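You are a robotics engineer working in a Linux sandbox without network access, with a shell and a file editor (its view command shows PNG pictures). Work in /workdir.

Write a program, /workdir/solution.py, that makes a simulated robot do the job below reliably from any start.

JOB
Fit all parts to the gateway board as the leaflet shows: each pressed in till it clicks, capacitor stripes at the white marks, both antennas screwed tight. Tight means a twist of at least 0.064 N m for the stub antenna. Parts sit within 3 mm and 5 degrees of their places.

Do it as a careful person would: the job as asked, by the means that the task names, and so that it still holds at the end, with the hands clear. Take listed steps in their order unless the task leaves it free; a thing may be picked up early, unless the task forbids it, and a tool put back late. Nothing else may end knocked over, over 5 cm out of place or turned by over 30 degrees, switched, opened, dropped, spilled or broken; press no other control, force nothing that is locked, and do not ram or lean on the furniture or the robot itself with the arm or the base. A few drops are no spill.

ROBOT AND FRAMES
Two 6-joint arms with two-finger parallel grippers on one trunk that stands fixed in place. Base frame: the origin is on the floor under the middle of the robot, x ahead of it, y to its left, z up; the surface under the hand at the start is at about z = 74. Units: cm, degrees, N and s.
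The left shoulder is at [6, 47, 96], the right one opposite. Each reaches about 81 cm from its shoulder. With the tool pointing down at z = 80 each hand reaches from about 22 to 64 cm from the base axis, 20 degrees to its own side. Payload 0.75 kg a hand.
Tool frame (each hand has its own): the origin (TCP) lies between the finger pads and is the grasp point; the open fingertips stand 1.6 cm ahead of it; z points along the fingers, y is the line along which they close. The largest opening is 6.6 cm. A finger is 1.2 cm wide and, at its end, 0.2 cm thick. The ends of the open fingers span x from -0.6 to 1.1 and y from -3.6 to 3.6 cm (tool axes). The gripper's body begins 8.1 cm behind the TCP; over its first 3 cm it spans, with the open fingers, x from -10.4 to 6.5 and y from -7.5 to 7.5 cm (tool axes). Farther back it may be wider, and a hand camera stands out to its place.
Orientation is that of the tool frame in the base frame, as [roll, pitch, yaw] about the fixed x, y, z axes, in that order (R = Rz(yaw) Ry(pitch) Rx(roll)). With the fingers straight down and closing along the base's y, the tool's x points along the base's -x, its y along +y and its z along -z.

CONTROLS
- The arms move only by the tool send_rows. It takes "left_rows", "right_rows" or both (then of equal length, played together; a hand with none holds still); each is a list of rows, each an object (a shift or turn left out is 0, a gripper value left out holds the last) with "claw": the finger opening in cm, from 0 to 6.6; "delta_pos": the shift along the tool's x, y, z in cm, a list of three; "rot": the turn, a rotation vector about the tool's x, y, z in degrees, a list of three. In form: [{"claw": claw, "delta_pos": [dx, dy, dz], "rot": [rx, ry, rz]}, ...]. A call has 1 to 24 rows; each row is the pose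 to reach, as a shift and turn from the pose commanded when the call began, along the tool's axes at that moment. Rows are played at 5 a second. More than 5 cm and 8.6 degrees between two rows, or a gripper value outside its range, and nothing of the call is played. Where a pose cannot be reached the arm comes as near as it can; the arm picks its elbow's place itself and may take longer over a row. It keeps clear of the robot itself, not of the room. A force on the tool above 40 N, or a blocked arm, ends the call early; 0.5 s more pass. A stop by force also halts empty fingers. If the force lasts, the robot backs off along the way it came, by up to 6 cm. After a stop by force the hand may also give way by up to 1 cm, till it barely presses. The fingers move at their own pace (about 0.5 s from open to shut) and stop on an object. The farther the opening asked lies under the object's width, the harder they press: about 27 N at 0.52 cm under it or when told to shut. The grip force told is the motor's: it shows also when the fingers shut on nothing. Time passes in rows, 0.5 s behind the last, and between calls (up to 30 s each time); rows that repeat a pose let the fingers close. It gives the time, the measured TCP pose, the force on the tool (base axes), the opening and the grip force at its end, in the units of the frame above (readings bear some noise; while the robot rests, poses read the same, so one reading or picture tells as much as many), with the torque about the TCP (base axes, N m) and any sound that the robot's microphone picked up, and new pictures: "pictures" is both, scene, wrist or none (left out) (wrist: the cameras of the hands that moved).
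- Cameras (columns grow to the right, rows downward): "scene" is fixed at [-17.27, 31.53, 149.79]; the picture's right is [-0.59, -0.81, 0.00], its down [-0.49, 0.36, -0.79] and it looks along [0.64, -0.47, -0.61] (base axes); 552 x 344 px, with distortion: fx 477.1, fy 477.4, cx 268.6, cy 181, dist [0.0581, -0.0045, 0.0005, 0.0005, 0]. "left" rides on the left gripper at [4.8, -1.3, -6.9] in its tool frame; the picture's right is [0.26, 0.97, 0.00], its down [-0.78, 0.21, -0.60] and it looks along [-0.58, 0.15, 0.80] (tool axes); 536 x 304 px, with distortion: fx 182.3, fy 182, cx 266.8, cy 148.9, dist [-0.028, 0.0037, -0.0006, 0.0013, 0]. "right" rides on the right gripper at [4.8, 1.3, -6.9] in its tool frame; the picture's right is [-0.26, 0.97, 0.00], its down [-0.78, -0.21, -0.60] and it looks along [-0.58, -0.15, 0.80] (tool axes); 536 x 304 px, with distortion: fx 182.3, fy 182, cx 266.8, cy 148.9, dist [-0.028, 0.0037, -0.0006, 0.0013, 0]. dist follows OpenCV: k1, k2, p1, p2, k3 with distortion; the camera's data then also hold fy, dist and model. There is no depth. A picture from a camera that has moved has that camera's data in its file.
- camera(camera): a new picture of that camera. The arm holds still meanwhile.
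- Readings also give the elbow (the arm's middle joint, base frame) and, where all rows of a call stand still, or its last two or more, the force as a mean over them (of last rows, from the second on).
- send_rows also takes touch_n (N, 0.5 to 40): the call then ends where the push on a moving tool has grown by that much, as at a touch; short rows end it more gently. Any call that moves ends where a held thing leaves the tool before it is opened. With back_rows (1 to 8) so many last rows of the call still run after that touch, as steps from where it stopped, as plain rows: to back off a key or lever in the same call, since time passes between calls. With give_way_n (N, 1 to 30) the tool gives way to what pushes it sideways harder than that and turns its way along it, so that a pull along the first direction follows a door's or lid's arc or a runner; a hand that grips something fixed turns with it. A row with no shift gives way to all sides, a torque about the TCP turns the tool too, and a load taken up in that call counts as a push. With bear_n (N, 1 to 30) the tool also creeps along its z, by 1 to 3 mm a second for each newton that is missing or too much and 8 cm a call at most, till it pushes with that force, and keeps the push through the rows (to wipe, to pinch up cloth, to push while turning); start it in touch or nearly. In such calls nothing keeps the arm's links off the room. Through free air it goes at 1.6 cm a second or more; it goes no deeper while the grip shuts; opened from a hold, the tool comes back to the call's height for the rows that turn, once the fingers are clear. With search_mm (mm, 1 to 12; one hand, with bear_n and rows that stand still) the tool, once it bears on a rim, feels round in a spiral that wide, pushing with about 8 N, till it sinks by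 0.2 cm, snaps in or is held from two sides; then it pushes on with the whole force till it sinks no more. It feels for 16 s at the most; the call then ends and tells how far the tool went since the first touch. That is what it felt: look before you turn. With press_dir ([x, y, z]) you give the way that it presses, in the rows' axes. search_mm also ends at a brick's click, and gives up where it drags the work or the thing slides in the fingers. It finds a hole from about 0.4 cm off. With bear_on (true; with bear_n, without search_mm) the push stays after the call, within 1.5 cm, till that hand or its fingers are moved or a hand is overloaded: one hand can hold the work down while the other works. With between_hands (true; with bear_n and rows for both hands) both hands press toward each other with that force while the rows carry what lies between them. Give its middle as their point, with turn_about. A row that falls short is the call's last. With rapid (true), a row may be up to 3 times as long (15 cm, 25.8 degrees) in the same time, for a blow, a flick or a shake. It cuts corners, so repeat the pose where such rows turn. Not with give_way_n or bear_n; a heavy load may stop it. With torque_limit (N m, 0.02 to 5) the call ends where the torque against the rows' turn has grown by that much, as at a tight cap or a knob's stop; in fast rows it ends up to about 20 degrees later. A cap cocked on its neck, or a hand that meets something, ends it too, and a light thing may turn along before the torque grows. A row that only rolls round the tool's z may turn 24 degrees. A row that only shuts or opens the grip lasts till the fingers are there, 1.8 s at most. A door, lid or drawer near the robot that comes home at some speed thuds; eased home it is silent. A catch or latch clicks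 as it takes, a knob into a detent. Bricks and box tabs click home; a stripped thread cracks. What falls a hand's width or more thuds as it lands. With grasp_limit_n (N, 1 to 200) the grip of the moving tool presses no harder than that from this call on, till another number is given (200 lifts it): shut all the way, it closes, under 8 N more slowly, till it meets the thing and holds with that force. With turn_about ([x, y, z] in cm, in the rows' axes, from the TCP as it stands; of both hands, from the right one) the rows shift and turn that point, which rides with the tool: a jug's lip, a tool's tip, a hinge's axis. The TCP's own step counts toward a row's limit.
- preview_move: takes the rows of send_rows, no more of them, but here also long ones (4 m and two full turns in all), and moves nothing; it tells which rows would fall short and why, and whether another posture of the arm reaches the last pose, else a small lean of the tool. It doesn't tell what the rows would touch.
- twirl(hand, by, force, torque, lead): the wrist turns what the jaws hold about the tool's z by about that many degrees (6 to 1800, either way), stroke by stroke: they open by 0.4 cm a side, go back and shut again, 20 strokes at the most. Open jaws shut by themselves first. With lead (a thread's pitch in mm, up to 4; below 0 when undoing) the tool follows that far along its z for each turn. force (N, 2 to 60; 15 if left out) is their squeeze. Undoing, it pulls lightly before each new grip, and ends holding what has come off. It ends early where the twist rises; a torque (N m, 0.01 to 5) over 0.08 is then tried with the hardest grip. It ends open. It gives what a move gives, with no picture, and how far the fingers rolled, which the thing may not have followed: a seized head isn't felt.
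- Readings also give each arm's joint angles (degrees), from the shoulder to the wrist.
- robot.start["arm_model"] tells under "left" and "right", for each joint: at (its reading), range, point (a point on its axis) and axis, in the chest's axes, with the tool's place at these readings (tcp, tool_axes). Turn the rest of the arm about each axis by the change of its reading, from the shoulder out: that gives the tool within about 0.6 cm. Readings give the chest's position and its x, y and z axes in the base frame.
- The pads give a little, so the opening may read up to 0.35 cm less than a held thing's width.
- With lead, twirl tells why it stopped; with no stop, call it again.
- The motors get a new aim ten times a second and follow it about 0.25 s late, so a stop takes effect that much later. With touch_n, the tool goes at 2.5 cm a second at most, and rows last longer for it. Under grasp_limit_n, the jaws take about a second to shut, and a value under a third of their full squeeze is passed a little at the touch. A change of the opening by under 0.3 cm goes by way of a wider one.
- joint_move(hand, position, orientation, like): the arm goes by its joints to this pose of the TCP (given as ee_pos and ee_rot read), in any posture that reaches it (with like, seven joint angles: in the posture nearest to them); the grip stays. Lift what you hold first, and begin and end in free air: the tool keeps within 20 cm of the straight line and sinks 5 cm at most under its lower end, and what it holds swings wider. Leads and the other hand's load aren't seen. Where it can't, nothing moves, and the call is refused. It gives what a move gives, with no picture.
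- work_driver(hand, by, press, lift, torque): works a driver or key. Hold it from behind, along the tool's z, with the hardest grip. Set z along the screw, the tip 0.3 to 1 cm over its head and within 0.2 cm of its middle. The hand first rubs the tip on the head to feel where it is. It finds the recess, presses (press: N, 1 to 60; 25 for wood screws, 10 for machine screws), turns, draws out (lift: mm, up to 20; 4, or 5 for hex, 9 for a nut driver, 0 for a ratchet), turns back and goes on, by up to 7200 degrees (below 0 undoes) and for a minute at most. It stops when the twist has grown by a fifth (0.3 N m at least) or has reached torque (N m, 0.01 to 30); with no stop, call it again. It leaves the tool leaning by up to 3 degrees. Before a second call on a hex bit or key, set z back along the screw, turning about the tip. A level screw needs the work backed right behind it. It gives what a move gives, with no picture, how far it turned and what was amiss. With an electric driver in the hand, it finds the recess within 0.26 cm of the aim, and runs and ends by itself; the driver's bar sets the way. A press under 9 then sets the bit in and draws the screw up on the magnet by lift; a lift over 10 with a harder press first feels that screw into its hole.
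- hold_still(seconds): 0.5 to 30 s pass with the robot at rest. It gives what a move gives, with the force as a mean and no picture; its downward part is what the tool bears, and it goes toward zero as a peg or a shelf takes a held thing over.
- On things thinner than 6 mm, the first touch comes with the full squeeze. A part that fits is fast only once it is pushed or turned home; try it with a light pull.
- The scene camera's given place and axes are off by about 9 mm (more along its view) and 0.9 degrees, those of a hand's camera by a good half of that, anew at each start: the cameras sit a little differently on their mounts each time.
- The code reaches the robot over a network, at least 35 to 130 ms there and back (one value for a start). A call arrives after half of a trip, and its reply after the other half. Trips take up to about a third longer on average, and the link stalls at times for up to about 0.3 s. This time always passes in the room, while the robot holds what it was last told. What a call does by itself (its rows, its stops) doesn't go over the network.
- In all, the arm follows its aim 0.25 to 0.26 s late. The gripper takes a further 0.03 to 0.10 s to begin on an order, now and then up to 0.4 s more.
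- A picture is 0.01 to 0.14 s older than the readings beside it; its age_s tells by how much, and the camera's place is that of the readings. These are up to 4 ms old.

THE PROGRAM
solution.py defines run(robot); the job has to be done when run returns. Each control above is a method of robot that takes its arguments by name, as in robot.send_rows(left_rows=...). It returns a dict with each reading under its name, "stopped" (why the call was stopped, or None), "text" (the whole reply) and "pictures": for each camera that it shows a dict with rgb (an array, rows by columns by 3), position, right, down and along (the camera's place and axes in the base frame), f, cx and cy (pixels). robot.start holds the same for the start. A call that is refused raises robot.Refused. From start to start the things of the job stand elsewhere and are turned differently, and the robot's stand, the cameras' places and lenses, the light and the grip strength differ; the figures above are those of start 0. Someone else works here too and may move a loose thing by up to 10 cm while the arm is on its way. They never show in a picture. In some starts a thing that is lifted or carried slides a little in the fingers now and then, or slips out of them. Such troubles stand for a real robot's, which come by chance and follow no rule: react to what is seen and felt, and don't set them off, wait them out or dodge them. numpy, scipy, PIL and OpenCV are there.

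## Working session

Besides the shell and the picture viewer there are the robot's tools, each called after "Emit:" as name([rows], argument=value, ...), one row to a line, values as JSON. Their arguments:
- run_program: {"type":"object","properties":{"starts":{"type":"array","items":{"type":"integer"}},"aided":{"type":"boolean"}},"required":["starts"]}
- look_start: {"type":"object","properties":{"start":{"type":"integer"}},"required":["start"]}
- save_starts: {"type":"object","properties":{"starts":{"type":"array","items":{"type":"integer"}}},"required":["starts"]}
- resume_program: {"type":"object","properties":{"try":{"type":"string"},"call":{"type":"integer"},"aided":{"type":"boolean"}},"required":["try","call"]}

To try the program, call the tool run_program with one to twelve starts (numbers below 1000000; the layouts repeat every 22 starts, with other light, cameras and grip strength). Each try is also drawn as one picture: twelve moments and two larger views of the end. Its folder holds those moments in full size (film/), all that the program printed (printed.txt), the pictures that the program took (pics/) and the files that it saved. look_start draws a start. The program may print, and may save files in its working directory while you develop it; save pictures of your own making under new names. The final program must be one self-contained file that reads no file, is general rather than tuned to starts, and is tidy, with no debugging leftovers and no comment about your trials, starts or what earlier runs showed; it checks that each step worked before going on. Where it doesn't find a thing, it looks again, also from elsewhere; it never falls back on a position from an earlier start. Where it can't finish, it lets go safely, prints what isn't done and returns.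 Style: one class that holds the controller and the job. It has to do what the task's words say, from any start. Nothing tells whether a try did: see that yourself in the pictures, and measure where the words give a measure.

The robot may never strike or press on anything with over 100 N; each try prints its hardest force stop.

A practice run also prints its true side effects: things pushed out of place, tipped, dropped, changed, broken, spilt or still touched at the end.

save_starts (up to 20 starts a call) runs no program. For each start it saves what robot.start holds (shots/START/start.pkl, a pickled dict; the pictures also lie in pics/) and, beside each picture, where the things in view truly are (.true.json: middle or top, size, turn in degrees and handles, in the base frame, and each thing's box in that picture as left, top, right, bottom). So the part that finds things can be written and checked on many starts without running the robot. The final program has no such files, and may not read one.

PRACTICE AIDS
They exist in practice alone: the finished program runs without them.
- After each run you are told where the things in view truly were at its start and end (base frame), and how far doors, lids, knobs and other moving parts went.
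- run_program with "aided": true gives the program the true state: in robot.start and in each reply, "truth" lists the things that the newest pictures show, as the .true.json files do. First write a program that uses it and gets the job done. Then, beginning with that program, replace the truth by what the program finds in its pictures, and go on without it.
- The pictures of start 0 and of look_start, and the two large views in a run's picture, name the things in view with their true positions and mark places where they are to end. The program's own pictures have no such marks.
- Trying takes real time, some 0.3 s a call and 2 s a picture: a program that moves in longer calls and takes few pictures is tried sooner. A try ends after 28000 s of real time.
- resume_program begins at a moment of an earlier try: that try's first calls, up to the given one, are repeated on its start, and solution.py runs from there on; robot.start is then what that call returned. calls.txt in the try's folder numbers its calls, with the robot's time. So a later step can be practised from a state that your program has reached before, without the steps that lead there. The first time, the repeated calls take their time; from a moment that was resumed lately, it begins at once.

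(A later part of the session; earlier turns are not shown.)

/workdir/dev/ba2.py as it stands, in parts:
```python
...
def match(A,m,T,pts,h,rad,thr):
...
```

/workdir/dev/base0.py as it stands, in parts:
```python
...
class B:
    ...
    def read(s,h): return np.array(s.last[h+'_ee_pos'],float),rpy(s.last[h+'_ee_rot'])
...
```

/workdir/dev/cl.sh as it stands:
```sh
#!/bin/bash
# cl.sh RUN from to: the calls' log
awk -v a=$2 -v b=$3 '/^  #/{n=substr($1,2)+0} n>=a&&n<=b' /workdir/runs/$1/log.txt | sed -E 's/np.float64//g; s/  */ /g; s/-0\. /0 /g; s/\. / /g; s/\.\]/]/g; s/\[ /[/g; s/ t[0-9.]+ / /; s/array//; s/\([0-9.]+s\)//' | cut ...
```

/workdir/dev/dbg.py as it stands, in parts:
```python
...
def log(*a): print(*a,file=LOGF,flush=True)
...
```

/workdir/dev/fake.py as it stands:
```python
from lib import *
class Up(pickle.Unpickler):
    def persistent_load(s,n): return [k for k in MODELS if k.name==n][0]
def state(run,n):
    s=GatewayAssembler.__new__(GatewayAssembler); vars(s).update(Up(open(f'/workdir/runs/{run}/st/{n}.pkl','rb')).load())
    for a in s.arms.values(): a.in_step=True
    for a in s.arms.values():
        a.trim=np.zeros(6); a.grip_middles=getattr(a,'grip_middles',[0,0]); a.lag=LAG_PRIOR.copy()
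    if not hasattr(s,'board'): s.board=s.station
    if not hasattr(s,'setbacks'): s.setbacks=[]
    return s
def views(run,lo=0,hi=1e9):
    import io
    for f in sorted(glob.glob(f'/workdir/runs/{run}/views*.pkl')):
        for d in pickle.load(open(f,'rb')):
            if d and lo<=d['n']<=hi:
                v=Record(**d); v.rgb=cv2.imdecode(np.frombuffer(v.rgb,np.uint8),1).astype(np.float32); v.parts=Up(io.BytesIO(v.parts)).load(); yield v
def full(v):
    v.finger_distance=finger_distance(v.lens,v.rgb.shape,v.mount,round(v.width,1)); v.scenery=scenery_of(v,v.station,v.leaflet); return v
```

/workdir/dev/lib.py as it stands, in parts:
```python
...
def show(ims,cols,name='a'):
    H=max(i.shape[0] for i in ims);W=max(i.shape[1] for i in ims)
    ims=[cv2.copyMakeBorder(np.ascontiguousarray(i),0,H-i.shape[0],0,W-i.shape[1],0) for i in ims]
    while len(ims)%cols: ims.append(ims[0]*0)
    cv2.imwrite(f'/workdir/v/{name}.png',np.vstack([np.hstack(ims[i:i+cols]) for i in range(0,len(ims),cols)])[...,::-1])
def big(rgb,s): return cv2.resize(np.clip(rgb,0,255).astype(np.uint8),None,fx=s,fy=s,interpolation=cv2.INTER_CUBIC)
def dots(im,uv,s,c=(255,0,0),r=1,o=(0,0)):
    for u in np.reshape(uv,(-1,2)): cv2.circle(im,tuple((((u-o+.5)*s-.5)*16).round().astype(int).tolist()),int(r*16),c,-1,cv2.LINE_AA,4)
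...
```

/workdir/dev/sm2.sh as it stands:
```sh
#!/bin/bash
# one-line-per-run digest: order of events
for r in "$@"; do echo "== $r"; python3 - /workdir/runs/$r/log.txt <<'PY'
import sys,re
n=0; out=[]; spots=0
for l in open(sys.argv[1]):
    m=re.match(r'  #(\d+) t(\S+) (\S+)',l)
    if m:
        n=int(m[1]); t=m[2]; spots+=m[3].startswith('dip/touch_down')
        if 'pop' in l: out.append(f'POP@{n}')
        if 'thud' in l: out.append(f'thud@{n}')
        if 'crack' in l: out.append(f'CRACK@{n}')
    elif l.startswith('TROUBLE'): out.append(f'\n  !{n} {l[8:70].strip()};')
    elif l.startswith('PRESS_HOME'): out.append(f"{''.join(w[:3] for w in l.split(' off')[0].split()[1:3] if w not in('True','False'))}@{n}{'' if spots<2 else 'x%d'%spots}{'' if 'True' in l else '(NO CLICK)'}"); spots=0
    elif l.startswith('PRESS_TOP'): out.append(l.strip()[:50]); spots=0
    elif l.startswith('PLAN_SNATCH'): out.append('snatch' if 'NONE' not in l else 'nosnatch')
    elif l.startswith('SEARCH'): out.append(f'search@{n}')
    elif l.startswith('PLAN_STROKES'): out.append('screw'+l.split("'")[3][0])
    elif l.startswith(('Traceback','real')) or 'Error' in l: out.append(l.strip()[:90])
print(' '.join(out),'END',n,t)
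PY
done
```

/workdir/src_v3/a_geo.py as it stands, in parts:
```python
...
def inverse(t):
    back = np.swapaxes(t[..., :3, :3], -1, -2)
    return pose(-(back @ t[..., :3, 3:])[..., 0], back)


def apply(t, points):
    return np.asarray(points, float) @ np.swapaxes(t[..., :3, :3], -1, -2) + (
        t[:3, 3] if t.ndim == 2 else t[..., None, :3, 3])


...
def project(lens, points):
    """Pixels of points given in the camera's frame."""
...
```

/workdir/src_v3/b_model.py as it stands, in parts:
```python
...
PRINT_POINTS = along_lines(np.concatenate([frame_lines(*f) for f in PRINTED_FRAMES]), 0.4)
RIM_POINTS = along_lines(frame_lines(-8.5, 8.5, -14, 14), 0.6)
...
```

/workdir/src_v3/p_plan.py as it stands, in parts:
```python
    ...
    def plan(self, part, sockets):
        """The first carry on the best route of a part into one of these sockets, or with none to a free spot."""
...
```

```bash
cd /workdir; cat dev/t85.py; cat dev/t55.py; cat dev/t70.py; dev/cl.sh 025_start2 505 600 150 | grep -v "bear/" | head -90
```

```text
# held-part tiles: t85.py RUN:lo-hi ...  (model drawn in red)
from fake import *
import sys
T=[]
for a in sys.argv[1:]:
    run,r=a.split(':'); lo,hi=map(int,r.split('-'))
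    V=list(views(run,lo,hi+40))
    for v,nx in zip(V,V[1:]):
        h=[p for p in v.parts if p.state=='held']
        if not h or v.n>hi: continue
        p=([p for p in nx.parts if p.state=='held'] or h)[0]; L=inverse(v.mount)@p.in_hand; c=project(v.lens,middle_of(p.kind,L)).astype(int); o=np.maximum(c-55,0)
        t=big(v.rgb[o[1]:o[1]+110,o[0]:o[0]+110],2)
        for b in p.kind.bulk: wire(t,v.lens,L,b,2,o=o)
        cv2.putText(t,'%d'%v.n,(1,11),0,.42,(255,255,0),1); T.append(t)
show(T[:12],6)
from fake import *
import sys
run=sys.argv[1]; ns=[int(x) for x in sys.argv[2].split(',')]; ims=[]
for v in views(run):
    if v.n in ns:
        im=big(v.rgb[10:250,130:450],2); cv2.putText(im,f'{v.n} {v.tag[:30]}',(4,16),0,.55,(255,255,0),2); ims.append(im)
show(ims,3)
from fake import *
import sys
# changes in the truth over a run: t70.py RUN index,...
idx=[int(x) for x in sys.argv[2].split(',')]; last=None
names=None
for v in views(sys.argv[1],*[int(x) for x in sys.argv[3:5]]):
    T=v.truth or []
    row=[(t['name'].split()[0][:5],t['centre'],round(t['yaw']),t.get('tilt',0)) for t in T if any(k in t['name'] for k in KEYS)] if False else None
    want=[t for t in T if t['name'] in [ ['medium shield can','small shield can','long shield can','three-way terminal plug','four-way terminal plug','five-way terminal plug','plug-in relay','capacitor','blade fuse','heat sink','radio card'][i] for i in idx]]
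    row={ (t['name'],j):(t['centre'],round(t['yaw']),t.get('tilt',0)) for j,t in enumerate(want) for j in [sum(u['name']==t['name'] for u in want[:j])]}
    last=last or {}
    ch={k:x for k,x in row.items() if last.get(k)!=x}
    if ch: print(v.n,v.tag.split('/')[1],' '.join(f"{k[0][:5]}{k[1]} {x[0]} {x[1]} t{x[2]}" for k,x in ch.items()))
    last.update(row)
 #505 creep/pick r [-16.2 -0.96 0.78] z [0.27 0.66 -0.69] F [-3 1 6] w 3.58 0.0 
 #506 creep/line_up r [-16.21 -0.95 0.78] z [0.27 0.67 -0.69] F [-2 1 -4] w 3.58 0.0 
 #507 creep/line_up r [-15.97 -1.02 0.81] z [0.29 0.66 -0.69] F [2 1 -3] w 3.58 0.1 
 #508 creep/pick r [-15.92 -1.01 -0.33] z [0.28 0.66 -0.7 ] F [-3 0 6] w 3.58 0.1 
 #509 creep/line_up r [-15.89 -1.02 -0.32] z [0.28 0.66 -0.7 ] F [0 2 -3] w 3.58 0.1 
 #510 rest/pick r [-15.79 -1.04 -0.31] z [0.28 0.66 -0.69] F [0 1 1] w 2.0 27.1 
 #511 lift/pick r* [-15.65 1.5 1.36] rv [20.6 -107.3 101.2] F [3 -1 -8] w 2.0 26.7 
REFIT 0.43 [-0.05 0 -0.01 0 0.13 0 ] 0.6974549278726168
 #512 travel/go_over r* [9.78 -9.95 8.98] rv [-37.1 -68 28.6] F [-8 -3 2] w 2.0 27.2 
 #513 travel/go_over r* [-0.1 11.84 1.14] rv [0 -0.2 0.1] F [-9 -4 3] w 2.0 26.9 
REFIT 0.23 [0 0 0 0 0 0] 0.6974549278726168
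SIGHT_SOCKET seat [0.01 12.01 -0.58] fix [0.01 0.05 -0.03] part-seat [-0.11 -0.17 1.72 0 -0.09 0.06] 
 #514 creep/insert r* [0.08 12.01 0.42] rv [0.2 0.1 -0.1] F [-15 -4 2] w 2.0 26.7 
REFIT 0.24 [0 0 0 0 0 0] 0.6974549278726168
SIGHT_SOCKET seat [0.04 12.28 -0.56] fix [0.04 0.2 -0.01] part-seat [0.04 -0.27 0.98 0.23 0.15 -0.14] 
 #515 creep/line_up r* [0.22 12.33 0.51] rv [0.7 0.1 -0.9] F [1 0 -4] w 2.0 26.8 
 #516 dip/touch_down r* [0.11 12.3 -0.03] rv [0.6 0.4 -1 ] F [2 1 5] w 2.0 27.1 
 #520 dip/hop r* [0.24 12.39 0.18] rv [2.4 1 -2.5] F [6 1 -6] w 2.0 26.9 
 #521 dip/hop r* [0.37 12.41 0.41] rv [2.5 0.7 -2.6] F [7 2 -5] w 2.0 26.7 
 #522 creep/line_up r* [0.21 12.43 0.54] rv [2.9 0.7 -1.7] F [-7 -2 -1] w 2.0 27.3 
 #523 dip/touch_down r* [-0.1 12.3 -0.05] rv [2.9 1.7 -1.4] F [-13 -6 5] w 2.0 27.1 
 #527 dip/hop r* [-0.1 12.33 0.03] rv [4.5 2.6 -2.6] F [2 2 -6] w 2.0 26.5 
 #528 dip/hop r* [0.03 12.4 0.25] rv [4.7 2.5 -2.4] F [-1 0 -5] w 2.0 27.6 
 #529 creep/line_up r* [-0.04 12.4 0.35] rv [0.4 -0.1 -0.7] F [6 1 -6] w 2.0 26.3 
 #530 creep/line_up r* [0.24 12.32 0.3 ] rv [-0.1 0.2 -0.3] F [-16 -6 4] w 2.0 27.1 
 #531 creep/line_up r* [-0.03 12.25 0.29] rv [-0.1 0.5 0 ] F [16 7 -6] w 2.0 27.2 
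 #532 creep/line_up r* [-0.05 12.09 0.28] rv [-0.3 0.3 0.2] F [-1 0 -1] w 2.0 26.8 
 #533 dip/touch_down r* [-0.16 12.08 -0.05] rv [-0.2 0.9 0.2] F [-9 -3 6] w 2.0 27.2 
 #537 dip/hop r* [0.01 12.16 0.22] rv [1.5 1.7 -1.2] F [3 1 -6] w 2.0 27.0 
 #538 creep/line_up r* [0.21 12.2 0.43] rv [1.7 0.8 -1 ] F [3 1 -4] w 2.0 27.0 
 #539 creep/line_up r* [0.16 12.17 0.47] rv [1.8 0.8 -0.7] F [-10 -3 0] w 2.0 26.6 
 #540 creep/line_up r* [0.18 12.1 0.42] rv [1.5 0.9 -1 ] F [-3 -1 -0] w 2.0 26.6 
 #541 creep/line_up r* [0.22 12.22 0.49] rv [1.8 0.8 -0.9] F [-2 -1 -0] w 2.0 26.5 
 #542 dip/touch_down r* [0.11 12.17 -0.06] rv [1.7 1.1 -1.1] F [-2 -1 4] w 2.0 26.8 
 #546 dip/hop r* [0.23 12.17 0.49] rv [3.3 1.8 -2.5] F [9 3 -6] w 2.0 27.1 
 #547 creep/line_up r* [0.18 12.15 0.54] rv [3.7 1.5 -2 ] F [-4 0 -1] w 2.0 26.8 
 #548 creep/line_up r* [0.29 12.13 0.58] rv [3.6 1.2 -1.8] F [-6 -1 -1] w 2.0 27.6 
 #549 creep/line_up r* [0.38 12.13 0.69] rv [3.6 1.1 -1.6] F [-7 -3 -2] w 2.0 27.0 
 #550 creep/line_up r* [0.39 12.14 0.71] rv [3.5 1.1 -1.8] F [1 0 -3] w 2.0 27.1 
 #551 dip/touch_down r* [0.03 11.93 -0.06] rv [3.4 2.4 -1.8] F [-12 -4 6] w 2.0 26.9 
FEEL_IN capacitor True off [-0.04 -0.37 0.28 4.07 3.37 -2.28] depth 0.60 
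 #554 creep/press_home r* [0 11.92 -0.28] rv [4.1 3.3 -2.2] F [-10 -3 6] w 2.0 26.3 
 #561 rest/press_home r* [0.02 11.93 -0.36] rv [4.3 3.6 -2.5] F [16 5 -3] w 2.0 26.5 
PRESS_HOME capacitor False off [-0.02 -0.35 0.2 4.28 3.74 -2.53] 
 #562 rest/stands_in r* [0.02 11.94 -0.36] rv [4.3 3.6 -2.5] F [15 5 -4] w 2.0 26.8 
REFIT 0.19 [0 0 0 0 0 0] 0.6974549278726168
STANDS_IN True 
 #563 rest/let_go r [0.98 10.87 2.28] z [-0.52 0.57 -0.63] F [0 0 -2] w 3.52 0.1 
 #564 lift/let_go r [0.95 10.9 5.73] z [-0.52 0.58 -0.63] F [16 5 -6] w 3.52 0.1 
 #565 rest/press_top r [0.86 10.88 5.79] z [-0.52 0.58 -0.63] F [-5 0 -1] w 0.01 24.8 
 #566 travel/go_over r [-0.11 11.86 6.36] z [0 0.01 -1 ] F [1 0 2] w 0.01 25.0 
 #567 creep/press_top r [-0.1 11.95 5.46] z [0 0 -1] F [-3 -2 2] w 0.01 24.8 
 #568 creep/line_up r [-0.08 12.23 5.43] z [0 0.01 -1 ] F [-4 -1 0] w 0.01 24.2 
 #569 creep/line_up r [0.09 12.33 5.43] z [0.01 0.02 -1 ] F [0 0 1] w 0.01 25.3 
 #570 creep/line_up r [0.21 12.16 5.42] z [0.02 0.01 -1 ] F [2 1 0] w 0.01 24.2 
 #571 creep/line_up r [0.05 12.17 5.43] z [0.01 0.01 -1 ] F [-3 -3 0] w 0.01 24.7 
 #572 dip/touch_down r [-0.1 12.12 4.86] z [0 0 -1] F [-10 -6 7] w 0.01 25.0 
 #574 rest/press_top r [-0.29 12.17 4.55] z [0 0.01 -1 ] F [3 2 1] w 0.01 24.7 
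 #575 lift/press_top r [-0.45 12.12 7.97] z [0 0.01 -1 ] F [1 1 -5] w 0.01 24.9 
 #576 rest/press_top r [-0.37 12.2 8.09] z [0 0.01 -1 ] F [0 0 -0] w 6.58 0.0 
PRESS_TOP ('capacitor', True, ['snap']) 
CHECKPOINT 576 capacitor [51.6 -53 75.6] up[0.41 0.91 0.01] m0.64 cpu 121
 #577 travel/look_from r [3.74 -24.26 3.03] z [0 0.21 -0.98] F [2 -1 3] w 6.58 0.1 
 #578 travel/look_from r [3.45 -21.2 2.69] z [0 -0.41 -0.91] F [-10 0 4] w 6.58 0.0 
PERCEIVE orange radio card [50.9 -47.3 74.6] up[-1 0 -0] m0.91; capacitor [51.7 -53.1 75.5] up[0.96 -0.28 0 ] m0.92 ex 
 #579 travel/look_from r [-1.84 -21.04 6.35] z [0.12 0.25 -0.96] F [9 -2 -4] w 6.58 0.1 
 #580 travel/look_from r [1.56 -25.06 2.5 ] z [0.51 0.29 -0.81] F [-6 1 5] w 6.58 0.0 
PERCEIVE orange radio card [51.3 -47.1 75.4] up[-0.99 -0.05 -0.12] m0.52 ex lean; capacitor [51.6 -53 75.5] up[0.97 -0.24 0 ] m0.91 ex 
CHECKPOINT 580 capacitor [51.6 -53 75.5] up[0.97 -0.24 0 ] m0.91 ex cpu 126
PLAN capacitor [51.6 -53 75.5] up[0.97 -0.24 0 ] m0.91 ex -> right C2 more0 slant 47>45 w2.17+1.4 tip[-0.1 0.06 1.74] y[0.5 0.87 0 ] camup -0.7>0.7 
 #581 travel/go_over r [4.69 -25.14 9 ] z [0.32 0.6 -0.73] F [-9 4 2] w 6.58 0.1 
 #582 travel/go_over r [4.21 -24.31 2.53] z [-0.02 0.73 -0.68] F [2 -1 4] w 6.58 0.0 
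 #583 rest/pick r [4.23 -24.32 2.57] z [-0.02 0.73 -0.68] F [-8 3 0] w 3.61 0.1 
 #584 creep/pick r [3.89 -24.21 1.09] z [-0.01 0.73 -0.68] F [2 -1 2] w 3.61 0.0 
 #585 creep/line_up r [3.86 -24.19 1.03] z [-0.02 0.73 -0.68] F [2 -1 -3] w 3.61 0.1 
 #586 creep/pick r [3.64 -24.22 0.23] z [-0.02 0.73 -0.69] F [4 -2 5] w 3.56 0.0 
 #587 creep/line_up r [3.55 -24.18 0.24] z [-0.02 0.73 -0.68] F [2 -1 -2] w 3.58 0.0 
 #588 rest/pick r [3.54 -24.18 0.26] z [-0.02 0.73 -0.68] F [2 -1 0] w 2.06 29.3 
 #589 lift/pick r* [4.8 -21.95 1.9 ] rv [50.1 -83.8 69.2] F [-1 -1 -6] w 2.06 29.1 
REFIT 0.49 [-0.03 0 -0.03 4.26 0.02 -4.22] 0.6142837932984646
 #590 travel/go_over r* [0.02 8.97 1.46] rv [0.6 0.9 -0.3] F [-16 -6 3] w 2.06 29.3 
REFIT 0.17 [0 0 0 0 0 -0] 0.6142837932984646
SIGHT_SOCKET seat [-0.05 11.22 -0.85] fix [-0.05 1.27 -0.3 ] part-seat [0.08 -2.25 2.3 0.64 0.95 -0.21] 
 #591 creep/insert r* [0.64 9.97 1.43] rv [2.1 4 -1.8] F [-18 -7 3] w 2.06 28.7 
REFIT 0.14 [0 0 0 0 0 -0] 0.6142837932984646
SIGHT_SOCKET seat [-0.01 9.95 -0.55] fix [0 0 0] part-seat [0.65 0.02 1.98 2.05 4.02 -1.76] 
 #592 creep/line_up r* [0.69 9.87 1.59] rv [2.7 1.7 -2 ] F [20 6 -7] w 2.06 29.1 
 #593 creep/line_up r* [0.8 9.97 2.05] rv [3.2 1.4 -1.8] F [-11 -4 0] w 2.06 29.2 
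 #594 creep/line_up r* [0.82 10.08 2.34] rv [3.3 1.7 -1.9] F [-3 -1 0] w 2.06 28.9 
 #595 creep/line_up r* [0.79 9.99 2.3 ] rv [3.2 1.7 -1.8] F [2 0 -3] w 2.06 29.7 
```

```bash
cd /workdir/dev; cat > t90.py <<'E'
# board views with printed frames drawn (by the arm model): t90.py RUN n1,n2
from fake import *
import sys
run=sys.argv[1]; ns=[int(x) for x in sys.argv[2].split(',')]; ims=[]
for v in views(run,min(ns),max(ns)):
    if v.n in ns:
        im=big(v.rgb,1.6); L=inverse(v.camera)@v.station; P=apply(L,PRINT_POINTS[0]); P=P[(P[:,2]>1)&(np.abs(P[:,:2]).max(1)<2*P[:,2])]
        dots(im,project(v.lens,P),1.6,r=.8); P=apply(L,RIM_POINTS[0]); P=P[(P[:,2]>1)&(np.abs(P[:,:2]).max(1)<2*P[:,2])]; dots(im,project(v.lens,P),1.6,(255,255,0),r=.8)
        cv2.putText(im,f'{v.n} {v.tag[:30]}',(4,16),0,.55,(255,255,0),2); ims.append(im); print(v.n,v.q.round(1))
show(ims,2)
E
python t90.py 025_start2 513,514,590,591
```

```text
513 [ 18.8 -21.   45.4  39.5  90.   54.5]
514 [ 18.8 -19.6  44.2  39.8  89.9  54.5]
590 [ 16.8 -17.1  37.6  36.1  99.8  49.6]
591 [ 16.7 -11.9  29.1  39.6 104.1  53.7]
```

View /workdir/v/a.png

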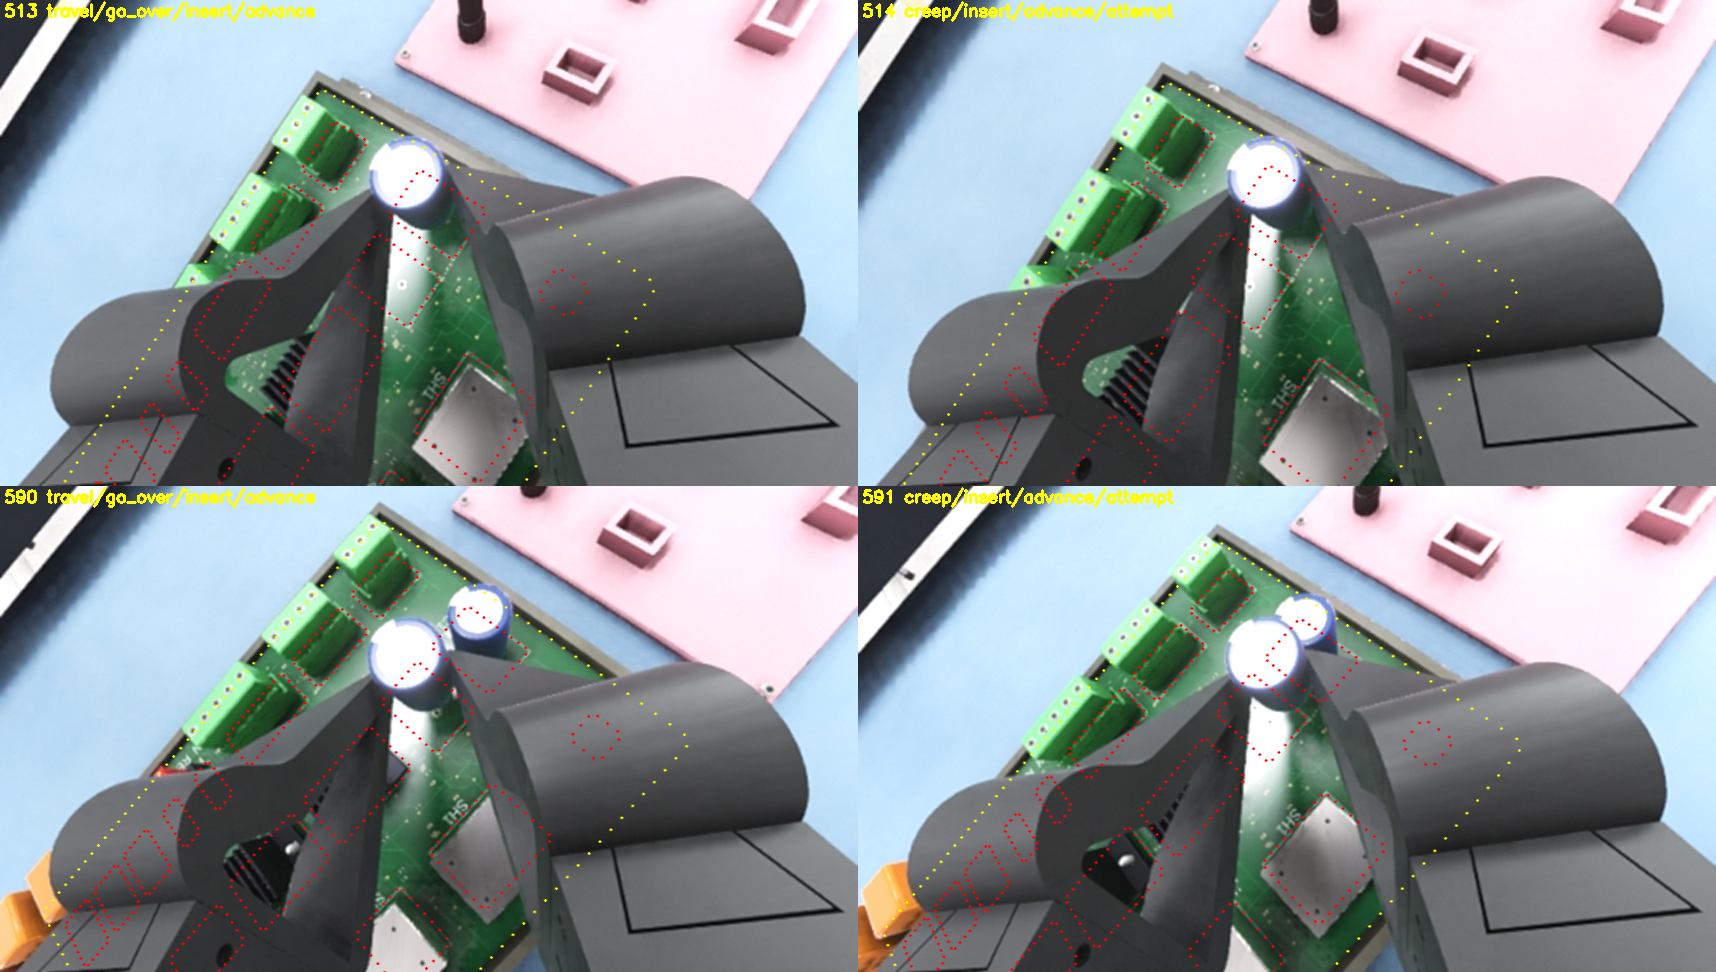

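```bash
cd /workdir; dev/sm2.sh 025_start0 025_start5 025_start12 | cut -c1-400; dev/cl.sh 025_start0 138 215 150 | cut -c1-150
```

```text
== 025_start0
smacan@67 loncan@110 medcan@159(NO CLICK) medcan@176(NO CLICK) medcan@191(NO CLICK) 
  !208 the right arm was stopped: stopped in row 2 (right hand): the; 
  !214 the medium can has been moved; search@225 search@228 search@233 search@237 search@242 search@245 search@248 search@279 search@282 search@286 search@331 search@340 search@346 search@352 search@389 search@430 heasin@455x2 heasin@479 
  !509 the red fuse does not sit in the hand as planned; snatch blufus@558 redfus@585 5-wplu@607 3-wplu@633 snatch 4-wplu@674 rel@701 rel@748x3 rel@774(NO CLICK) rel@789(NO CLICK) 
  !806 the right arm was stopped: stopped in row 1 (right hand): the; 
  !812 the relay has been moved; rel@845x2(NO CLICK) 
  !847 the right hand cannot reach its goal; rel@879(NO CLICK) rel@893(NO CLICK) rel@906(NO CLICK) 
  !908 the relay does not go into K3; rel@939(NO CLICK) rel@952(NO CLICK) rel@965(NO CLICK) 
  !967 the relay does not go into K3; rel@997(NO CLICK) rel@1009(NO CLICK) rel@1021(NO CLICK) 
  !1023 the relay does not go into K3; rel@1051(NO CLICK) rel@1064(NO CLICK) rel@1077(NO CLICK) 
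  !1079 the relay does not go into K3; rel@1109(NO CLICK) rel@1121(NO CLICK) rel@1134(NO CLICK) 
  !1136 the relay does not go into K3; rel@1164(NO CLICK) rel@1177(NO CLICK) rel@1189(NO CLICK) 
  !1191 the relay does not go into K3; rel@1220(NO CLICK) rel@1233(NO CLICK) rel@1245(NO CLICK) 
  !1247 the relay does not go into K3; rel@1275(NO CLICK) rel@1288(NO CLICK) rel@1301(NO CLICK) 
  !1303 the relay does not go into K3; rel@1332(NO CLICK) rel@1345(NO CLICK) rel@1357(NO CLICK) 
  !1359 the relay does not go into K3; rel@1386(NO CLICK) rel@1399(NO CLICK) rel@1412(NO CLICK) 
  !1414 the relay does not go into K3; rel@1442(NO CLICK) rel@1455(NO CLICK) rel@1467(NO CLICK) 
  !1469 the relay does not go into K3; real 3475.3194496631622 cpu 271.486836219 mem 308 END 1479 2705.7
== 025_start5
loncan@66 smacan@91 search@129 search@159 medcan@181 heasin@205 POP@206 
  !209 the heat sink has been moved; 
  !401 the heat sink does not go into U1; 
  !583 the heat sink does not go into U1; 
  !775 the heat sink does not go into U1; 
  !967 the heat sink does not go into U1; 
  !1184 the heat sink does not go into U1; 
  !1404 the heat sink does not go into U1; 
  !1626 the heat sink does not go into U1; 
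  !1852 the heat sink does not go into U1; 
  !2073 the heat sink does not go into U1; real 3765.801471710205 cpu 136.719296976 mem 251 END 2080 2827.5
== 025_start12
smacan@72 loncan@111 medcan@150 heasin@172 heasin@196 
  !221 the blue fuse has been moved; snatch 
  !268 the red fuse has been moved; search@274 
  !287 the red fuse does not sit in the hand as planned; snatch 
  !314 the red fuse has been moved; search@319 
  !329 the red fuse does not sit in the hand as planned; snatch 
  !359 the red fuse has been moved; search@364 
  !376 the red fuse does not sit in the hand as planned; snatch 
  !405 the red fuse has been moved; search@410 search@441 search@445 
  !454 the right arm was stopped: stopped in row 13 (right hand): the; 
  !468 the red fuse does not sit in the hand as planned; search@481 search@486 blufus@510 search@518 3-wplu@543 5-wplu@567 4-wplu@593 rel@618 rel@656 rel@679 cap@764x4 
  !791 the capacitor does not sit in the hand as planned; POP@897 
  !1021 the capacitor does not go into C2; 
  !1240 the capacitor does not go into C2; 
  !1461 the capacitor does not go into C2; real 3954.2065663337708 cpu 227.044588407 mem 289 END 1469 2714.7
 #138 creep/pick r [-24.85 24.39 0.3 ] z [0 0.18 -0.98] F [-1 0 3] w 4.29 0.0 
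 #139 creep/line_up r [-24.87 24.25 0.27] z [0 0.17 -0.99] F [3 5 -0] w 4.29 0.0 
 #140 creep/pick r [-24.85 24.21 -0.76] z [0 0.17 -0.99] F [-3 -3 3] w 4.29 0.1 
 #141 creep/line_up r [-24.85 24.3 -0.78] z [0 0.17 -0.99] F [-1 0 1] w 4.29 0.2 
 #142 rest/pick r [-24.81 24.34 -0.76] z [0 0.17 -0.98] F [1 -1 0] w 2.81 24.6 
 #143 lift/pick r* [-24.75 25.02 0.45] rv [0.9 0.6 -178.8] F [2 4 -6] w 2.81 24.1 
REFIT 0.54 [-0.09 0 0.04 0 0.33 0 ] 
 #144 travel/go_over r* [5.8 6.13 1.86] rv [0.3 -0.3 180 ] F [3 1 3] w 2.81 24.2 
REFIT 0.70 [0 0 0 0 0 0] 
SIGHT_SOCKET seat [5.83 6 -0.01] fix [0.08 0.02 -0.01] part-seat [-0.02 0.13 1.87 0.15 0.29 -0.28] 
 #145 creep/insert r* [5.79 5.92 0.78] rv [-0.4 -0.6 -179.8] F [-6 -2 3] w 2.81 24.2 
REFIT 0.83 [0 0 0 0 0 -0] 
SIGHT_SOCKET seat [5.82 5.99 0 ] fix [0.07 0.02 0 ] part-seat [-0.03 -0.08 0.78 -0.47 0.42 -0.06] 
 #146 creep/line_up r* [5.9 6.04 0.61] rv [0.1 0 -179.8] F [10 5 -3] w 2.81 24.3 
 #147 creep/line_up r* [5.85 6.02 0.63] rv [0.1 -0.2 -179.5] F [7 4 -3] w 2.81 24.7 
 #148 dip/touch_down r* [5.75 5.99 0.59] rv [-0.3 -0.3 -179.4] F [-6 -3 2] w 2.81 24.0 
 #149 bear/feel_in r* [5.68 5.93 0.38] rv [-0.6 -0.4 -179.4] F [13 6 7] w 2.81 24.3 
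 #150 bear/feel_in r* [5.66 5.94 0.33] rv [-0.7 0.1 -179.7] F [13 5 10] w 2.81 24.8 
 #151 bear/feel_in r* [5.58 5.94 0.19] rv [-0.7 0.4 -179.9] F [12 6 16] w 2.81 24.5 
FEEL_IN medium can True off [-0.24 -0.05 0.2 0.18 0.58 -0.13] depth 0.60 
 #152 creep/press_home r* [5.63 5.96 0.26] rv [-0.7 0.5 -179.9] F [-3 0 2] w 2.81 24.8 
 #153 bear/press_home r* [5.67 5.96 0.22] rv [-0.5 0.9 -180 ] F [-3 -1 8] w 2.81 24.2 
 #154 bear/press_home r* [5.63 5.94 0.21] rv [0.6 -0.7 179.9] F [12 5 14] w 2.81 24.8 
 #155 bear/press_home r* [5.61 5.95 0.14] rv [0.5 -0.9 179.9] F [12 6 17] w 2.81 24.8 
 #156 bear/press_home r* [5.58 5.93 0.05] rv [0.1 -1 179.7] F [14 6 23] w 2.81 25.1 
 #157 bear/press_home r* [5.59 5.94 0.02] rv [-0.2 -1.1 179.7] F [18 8 27] w 2.81 24.6 
 #158 bear/press_home r* [5.61 5.96 -0.02] rv [-0.5 -1.3 179.6] F [15 6 33] w 2.81 25.5 
 #159 rest/press_home r* [5.97 6.15 0.65] rv [-1 -1.8 179.8] F [-18 -8 2] w 2.8 24.9 
PRESS_HOME medium can False off [0.15 0.16 0.65 1.09 -0.5 -0.5 ] 
 #160 rest/stands_in r* [6.19 6.28 1.1 ] rv [-1.5 -2.1 179.9] F [-17 -7 0] w 2.77 24.9 
REFIT 0.84 [0 0 0 0 0 -0] 
STANDS_IN False 
 #161 lift/insert r* [6.4 6.37 2 ] rv [-1.5 -2.2 179.8] F [-1 -1 -6] w 2.77 25.0 
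REFIT 0.81 [0 0 0 0 0 0] 
SIGHT_SOCKET seat [5.81 5.99 0 ] fix [0.06 0.02 0 ] part-seat [0.59 0.38 2 1.32 -0.91 -0.39] 
 #162 creep/insert r* [6 6.03 1.31] rv [0.5 0.9 -179.8] F [5 2 3] w 2.77 24.9 
REFIT 0.76 [0 0 0 0 0 0] 
SIGHT_SOCKET seat [5.83 5.98 0 ] fix [0.08 0.01 0 ] part-seat [0.17 0.05 1.3 0.61 -0.17 0.03] 
 #163 creep/line_up r* [5.92 6 1.26] rv [0.3 0.9 -179.7] F [-11 -4 -1] w 2.77 24.7 
 #164 creep/line_up r* [6.18 6.18 1.3 ] rv [1.1 1.6 -179.9] F [14 6 -2] w 2.77 25.1 
 #165 creep/line_up r* [6.12 6.15 1.25] rv [1 1.5 -179.9] F [16 7 -3] w 2.77 24.5 
 #166 creep/line_up r* [6.01 6.06 1.2 ] rv [0.6 1.2 -179.9] F [16 7 -3] w 2.77 24.6 
 #167 dip/touch_down r* [5.58 5.91 0.25] rv [-1.3 0.6 -179.8] F [-13 -4 3] w 2.77 24.8 
 #168 bear/feel_in r* [5.59 5.91 0.2 ] rv [-1.3 0.6 -179.9] F [-2 -1 6] w 2.77 24.7 
FEEL_IN medium can True off [-0.24 -0.07 0.19 0.43 0.93 -0.1 ] depth 0.60 
 #169 creep/press_home r* [5.52 5.89 0.23] rv [-1.7 0.5 -179.8] F [-19 -7 4] w 2.77 25.1 
 #170 bear/press_home r* [5.57 5.91 0.21] rv [-1.7 0.6 -179.8] F [14 6 10] w 2.77 24.7 
 #171 bear/press_home r* [5.55 5.91 0.18] rv [-1.7 0.6 -179.9] F [10 5 14] w 2.77 24.9 
 #172 bear/press_home r* [5.5 5.9 0.15] rv [-1.9 0.6 -179.9] F [-10 -3 19] w 2.77 24.5 
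 #173 bear/press_home r* [5.47 5.89 0.08] rv [-2.2 0.7 -180 ] F [-11 -4 23] w 2.81 25.1 
 #174 bear/press_home r* [5.48 5.89 0.04] rv [-2 0.8 -180 ] F [18 7 29] w 2.81 24.9 
 #175 bear/press_home r* [5.47 5.92 0.01] rv [-2 1 -180] F [17 7 33] w 2.81 25.8 
 #176 rest/press_home r* [5.25 5.83 0.47] rv [-2.6 0.9 -179.9] F [-16 -5 0] w 2.8 25.1 
PRESS_HOME medium can False off [-0.57 -0.15 0.46 0.62 1.79 -0.13] 
 #177 rest/stands_in r* [5.23 5.7 0.41] rv [-3 0.6 -180 ] F [17 8 -4] w 2.8 24.8 
REFIT 0.77 [0 0 0 0 0 0] 
STANDS_IN False 
 #178 lift/insert r* [5.22 5.66 1.86] rv [-3.4 0.2 -179.7] F [-1 0 -5] w 2.8 24.8 
REFIT 0.72 [0 0 0 0 0 0] 
SIGHT_SOCKET seat [5.79 5.95 0.03] fix [0.04 -0.02 0.03] part-seat [-0.58 -0.28 1.84 0.15 2.37 0.15] 
 #179 creep/insert r* [5.73 5.71 0.86] rv [0.4 0.6 179.9] F [-4 -4 3] w 2.8 24.9 
REFIT 0.80 [0 0 0 0 0 -0] 
SIGHT_SOCKET seat [5.79 5.96 0 ] fix [0.04 -0.01 0 ] part-seat [-0.06 -0.25 0.86 -0.38 0.36 -0.2 ] 
 #180 creep/line_up r* [6.04 6.06 0.92] rv [-0.8 -0.9 179.7] F [9 4 -1] w 2.8 24.9 
 #181 creep/line_up r* [5.9 6 0.8] rv [0.4 0.8 -179.6] F [16 7 -2] w 2.8 24.6 
 #182 dip/touch_down r* [5.71 5.95 0.35] rv [-0.2 0.5 -179.6] F [-10 -3 2] w 2.8 25.4 
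 #183 bear/feel_in r* [5.61 5.91 0.16] rv [-0.7 0.4 -179.7] F [14 6 7] w 2.8 24.3 
FEEL_IN medium can True off [-0.18 -0.05 0.15 0.27 0.53 0.21] depth 0.60 
 #184 creep/press_home r* [5.59 5.91 0.18] rv [-0.7 0.4 -179.7] F [-6 -3 4] w 2.8 24.5 
 #185 bear/press_home r* [5.59 5.92 0.15] rv [-0.7 0.4 -179.7] F [-1 0 10] w 2.8 24.6 
 #186 bear/press_home r* [5.58 5.92 0.11] rv [-0.5 0.7 -179.8] F [13 6 16] w 2.8 24.4 
 #187 bear/press_home r* [5.56 5.95 0.09] rv [-0.3 0.9 -179.9] F [10 4 20] w 2.8 24.8 
 #188 bear/press_home r* [5.51 5.94 0.05] rv [-0.3 1 -179.7] F [-5 -1 23] w 2.81 24.8 
 #189 bear/press_home r* [5.51 5.96 0.02] rv [-0.3 1.2 -179.8] F [12 6 28] w 2.81 25.0 
 #190 bear/press_home r* [5.51 5.96 0 ] rv [-0.5 1.5 -179.8] F [9 4 32] w 2.81 25.1 
 #191 rest/press_home r* [5.4 5.9 0.19] rv [-0.8 1.4 -179.8] F [-8 -4 -2] w 2.81 25.3 
PRESS_HOME medium can False off [-0.4 -0.06 0.19 0.9 0.58 0.09] 
 #192 rest/stands_in r* [5.49 5.96 0.17] rv [-0.3 1.5 -179.8] F [18 8 -2] w 2.81 24.8 
REFIT 0.85 [0 0 0 0 0 0] 
STANDS_IN True 
 #193 rest/let_go r [5.29 5.36 2.17] z [-0.01 0.18 -0.98] F [-9 -4 -1] w 4.32 0.1 
 #194 lift/let_go r [5.42 5.42 5.9 ] z [-0.01 0.18 -0.98] F [4 2 -4] w 4.32 0.0 
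 #195 rest/press_top r [5.55 5.44 5.95] z [-0.01 0.18 -0.98] F [14 5 0] w 0.03 19.1 
 #196 travel/go_over r [5.63 5.66 5.95] z [0 0.08 -1 ] F [-12 -7 0] w 0.03 19.5 
 #197 travel/go_over r [5.45 5.77 4.58] z [0 0 -1] F [1 0 2] w 0.03 19.3 
 #198 creep/press_top r [5.39 5.92 3.5 ] z [-0.01 0 -1 ] F [7 4 2] w 0.03 19.4 
 #199 creep/line_up r [5.6 6.1 3.5] z [0 0.01 -1 ] F [-13 -6 -1] w 0.03 19.5 
 #200 creep/line_up r [5.85 6.1 3.67] z [0 0 -1] F [-21 -10 2] w 0.03 19.2 
 #201 creep/line_up r [5.69 6.11 3.28] z [-0.01 0.01 -1 ] F [22 11 -2] w 0.03 19.1 
 #202 creep/line_up r [5.55 6.03 3.41] z [0 0.01 -1 ] F [24 12 -4] w 0.03 19.4 
 #203 dip/touch_down r [5.52 5.96 3.22] z [-0.01 0 -1 ] F [-18 -10 5] w 0.03 19.2 
 #204 bear/press_top r [5.56 5.98 3.15] z [-0.01 0 -1 ] F [8 5 11] w 0.03 19.1 
 #205 bear/press_top r [5.55 5.98 3.11] z [-0.01 0 -1 ] F [0 0 19] w 0.03 19.5 
 #206 bear/press_top r [5.57 5.98 3.06] z [0 0 -1] F [5 3 25] w 0.03 19.5 
 #207 bear/press_top r [5.59 5.99 3.02] z [0 0 -1] F [19 10 32] w 0.03 19.6 
 #208 bear/press_top r [5.53 6.01 3.37] z [0 0 -1] F [-20 -10 1] w 0.03 0.0 stops so far: 1, the hardest at 40 N | stopped in row 2 (right hand): the 
TROUBLE the right arm was stopped: stopped in row 2 (right hand): the force on the tool passed its limit at 40 N (the readings are from after the stop
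 #209 rest/recover r [5.7 6.04 3.27] z [0.01 0 -1 ] F [1 0 1] w 1.01 0.1 stops so far: 1, the hardest at 40 N
 #210 lift/recover r [5.73 6 5.39] z [0.01 0 -1 ] F [12 5 -4] w 1.01 0.1 stops so far: 1, the hardest at 40 N
CHECKPOINT 210 medium can [58.6 -19.7 77.2] up[0 0 1] m1.29 ex cpu 52
PLAN medium can [58.6 -19.7 77.2] up[0 0 1] m1.29 ex -> right SH1 more0 slant 10>10 w3.70+1.4 tip[-0.12 0 0.48] y[0 1 0] camup 0.2>0.2 
 #211 rest/pick r [5.93 6.07 5.52] z [0.02 0 -1 ] F [9 4 1] w 6.57 0.1 stops so far: 1, the hardest at 40 N
 #212 travel/go_over r [5.92 6.08 5.69] z [0.02 0.01 -1 ] F [-22 -10 0] w 6.57 0.2 stops so far: 1, the hardest at 40 N
 #213 swing/travel r [5.79 5.97 5.16] z [0.01 0 -1 ] F [13 8 -1] w 6.57 0.1 stops so far: 1, the hardest at 40 N
 #214 travel/go_over r [5.06 5.87 4.35] z [0.17 0 -0.98] F [2 0 4] w 6.57 0.1 stops so far: 1, the hardest at 40 N
PERCEIVE 
TROUBLE the medium can has been moved
CHECKPOINT 214 medium can [51.6 4.8 75 ] up[-0.02 0 1 ] m0.98 cpu 52
 #215 travel/park r [-6.56 -13.3 19.13] z [0.07 -0.05 -1 ] F [10 3 1] w 6.57 0.0 stops so far: 1, the hardest at 40 N
```

```bash
cd /workdir/dev; cat > t91.py <<'E'
# insertions: posture against effort
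from fake import *
import sys,re
np.set_printoptions(precision=0,suppress=True,linewidth=200)
for run in sys.argv[1:]:
    L=open(f'/workdir/runs/{run}/log.txt').read().split('\n'); Q={v.n:v.q for v in views(run,0,900) if v.tag.startswith('travel/go_over/insert')}
    out=[]; cur=None
    for l in L:
        m=re.match(r'  #(\d+) t\S+ (\S+)',l)
        if m:
            n=int(m[1])
            if n in Q: cur=dict(n=n,q=Q[n],lu=0,sp=0)
            if cur: cur['lu']+='line_up' in m[2]; cur['sp']+='touch_down' in m[2] and 'dip' in m[2]
        elif l.startswith('PLAN ') and '->' in l: plan=l
        elif cur and (l.startswith('PRESS_HOME') or l.startswith('TROUBLE')):
            out.append(f"{plan.split('-> ')[1].split()[1]}{plan.split('-> ')[1][0]} e{cur['q'][2]:.0f} w{cur['q'][4]:.0f} s{plan.split('slant ')[1].split()[0].split('>')[1]} lu{cur['lu']}/{cur['sp']}{'' if 'True' in l else ' X'}"); cur=None
    print(run,'; '.join(out[:20]))
E
python t91.py $(cd ../runs; ls -d 02[2345]_*)
```

```text
022_start1 
023_start1 
024_start3 J3r e79 w56 s0 lu3/1; J1r e60 w64 s0 lu4/1; J2r e97 w41 s50 lu1/1; C1r e85 w28 s45 lu1/1
024_start4 J3r e53 w98 s50 lu2/1; J1r e69 w62 s0 lu4/1; J2r e76 w58 s0 lu2/1; C1r e49 w70 s0 lu34/15; C2r e56 w74 s45 lu7/3
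024_start7 J3r e35 w108 s40 lu1/1; J2l e43 w36 s40 lu58/21 X; J2l e45 w35 s50 lu1/1; J1r e46 w80 s10 lu4/1; C1r e84 w28 s45 lu4/1
024_start9 J3r e89 w51 s0 lu3/1; J1r e72 w59 s0 lu2/1; J2r e95 w35 s20 lu4/1; C1r e47 w81 s45 lu1/1; C2r e49 w85 s45 lu4/1; M2r e126 w-31 s50 lu2/1; M1r e122 w-31 s50 lu4/1; ANT1r e34 w78 s0 lu2/1 X
025_start0 SH2r e44 w71 s0 lu4/1; SH3r e50 w67 s0 lu4/1; SH1r e36 w70 s10 lu2/1 X; U1r e69 w52 s20 lu2/1; U2r e67 w60 s0 lu4/1; F2r e58 w93 s50 lu3/1; F1r e57 w88 s40 lu4/1; J3r e78 w56 s0 lu2/1; J1r e50 w76 s10 lu4/1; J2r e70 w60 s0 lu4/1; K1r e87 w52 s0 lu4/1; K2r e89 w50 s0 lu8/3; K3r e92 w50 s0 lu3/1 X; K3r e93 w70 s50 lu4/1 X; K3r e104 w45 s0 lu4/1 X
025_start12 SH2r e28 w74 s10 lu4/1; SH3r e49 w64 s10 lu2/1; SH1r e38 w57 s30 lu1/1; U1r e41 w70 s10 lu2/1; U2r e59 w61 s10 lu3/1; F2r e93 w43 s40 lu3/1; J1r e39 w68 s20 lu4/1; J3r e53 w72 s0 lu4/1; J2l e35 w70 s20 lu1/1; K1r e75 w61 s0 lu3/1; K2r e79 w59 s0 lu2/1; K3r e84 w57 s0 lu1/1; C1r e69 w18 s45 lu14/4; C2r e69 w31 s45 lu73/21 X
025_start2 SH3r e69 w61 s0 lu4/1; SH1r e56 w68 s0 lu4/1; SH2r e65 w63 s0 lu4/1; U1r e89 w49 s30 lu1/1; U2r e83 w55 s0 lu2/1; F2r e88 w68 s30 lu2/1; F1r e84 w71 s30 lu1/1; J3r e84 w67 s20 lu1/1 X; J1r e81 w57 s0 lu3/1; J2r e58 w92 s30 lu2/1; K1r e102 w48 s0 lu4/1; K2r e139 w-32 s50 lu4/1; K3r e104 w46 s0 lu4/1; C1r e45 w90 s45 lu14/5 X; C2r e38 w100 s45 lu84/21 X; C2r e46 w92 s45 lu84/21 X
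025_start5 SH3r e54 w78 s50 lu1/1; SH2r e51 w69 s0 lu2/1; SH1r e56 w64 s30 lu1/1; U1r e46 w92 s40 lu4/1; U1r e69 w61 s0 lu60/21 X; U1r e68 w62 s0 lu47/21 X; U1r e68 w62 s0 lu54/21 X; U1r e68 w62 s0 lu51/21 X
```

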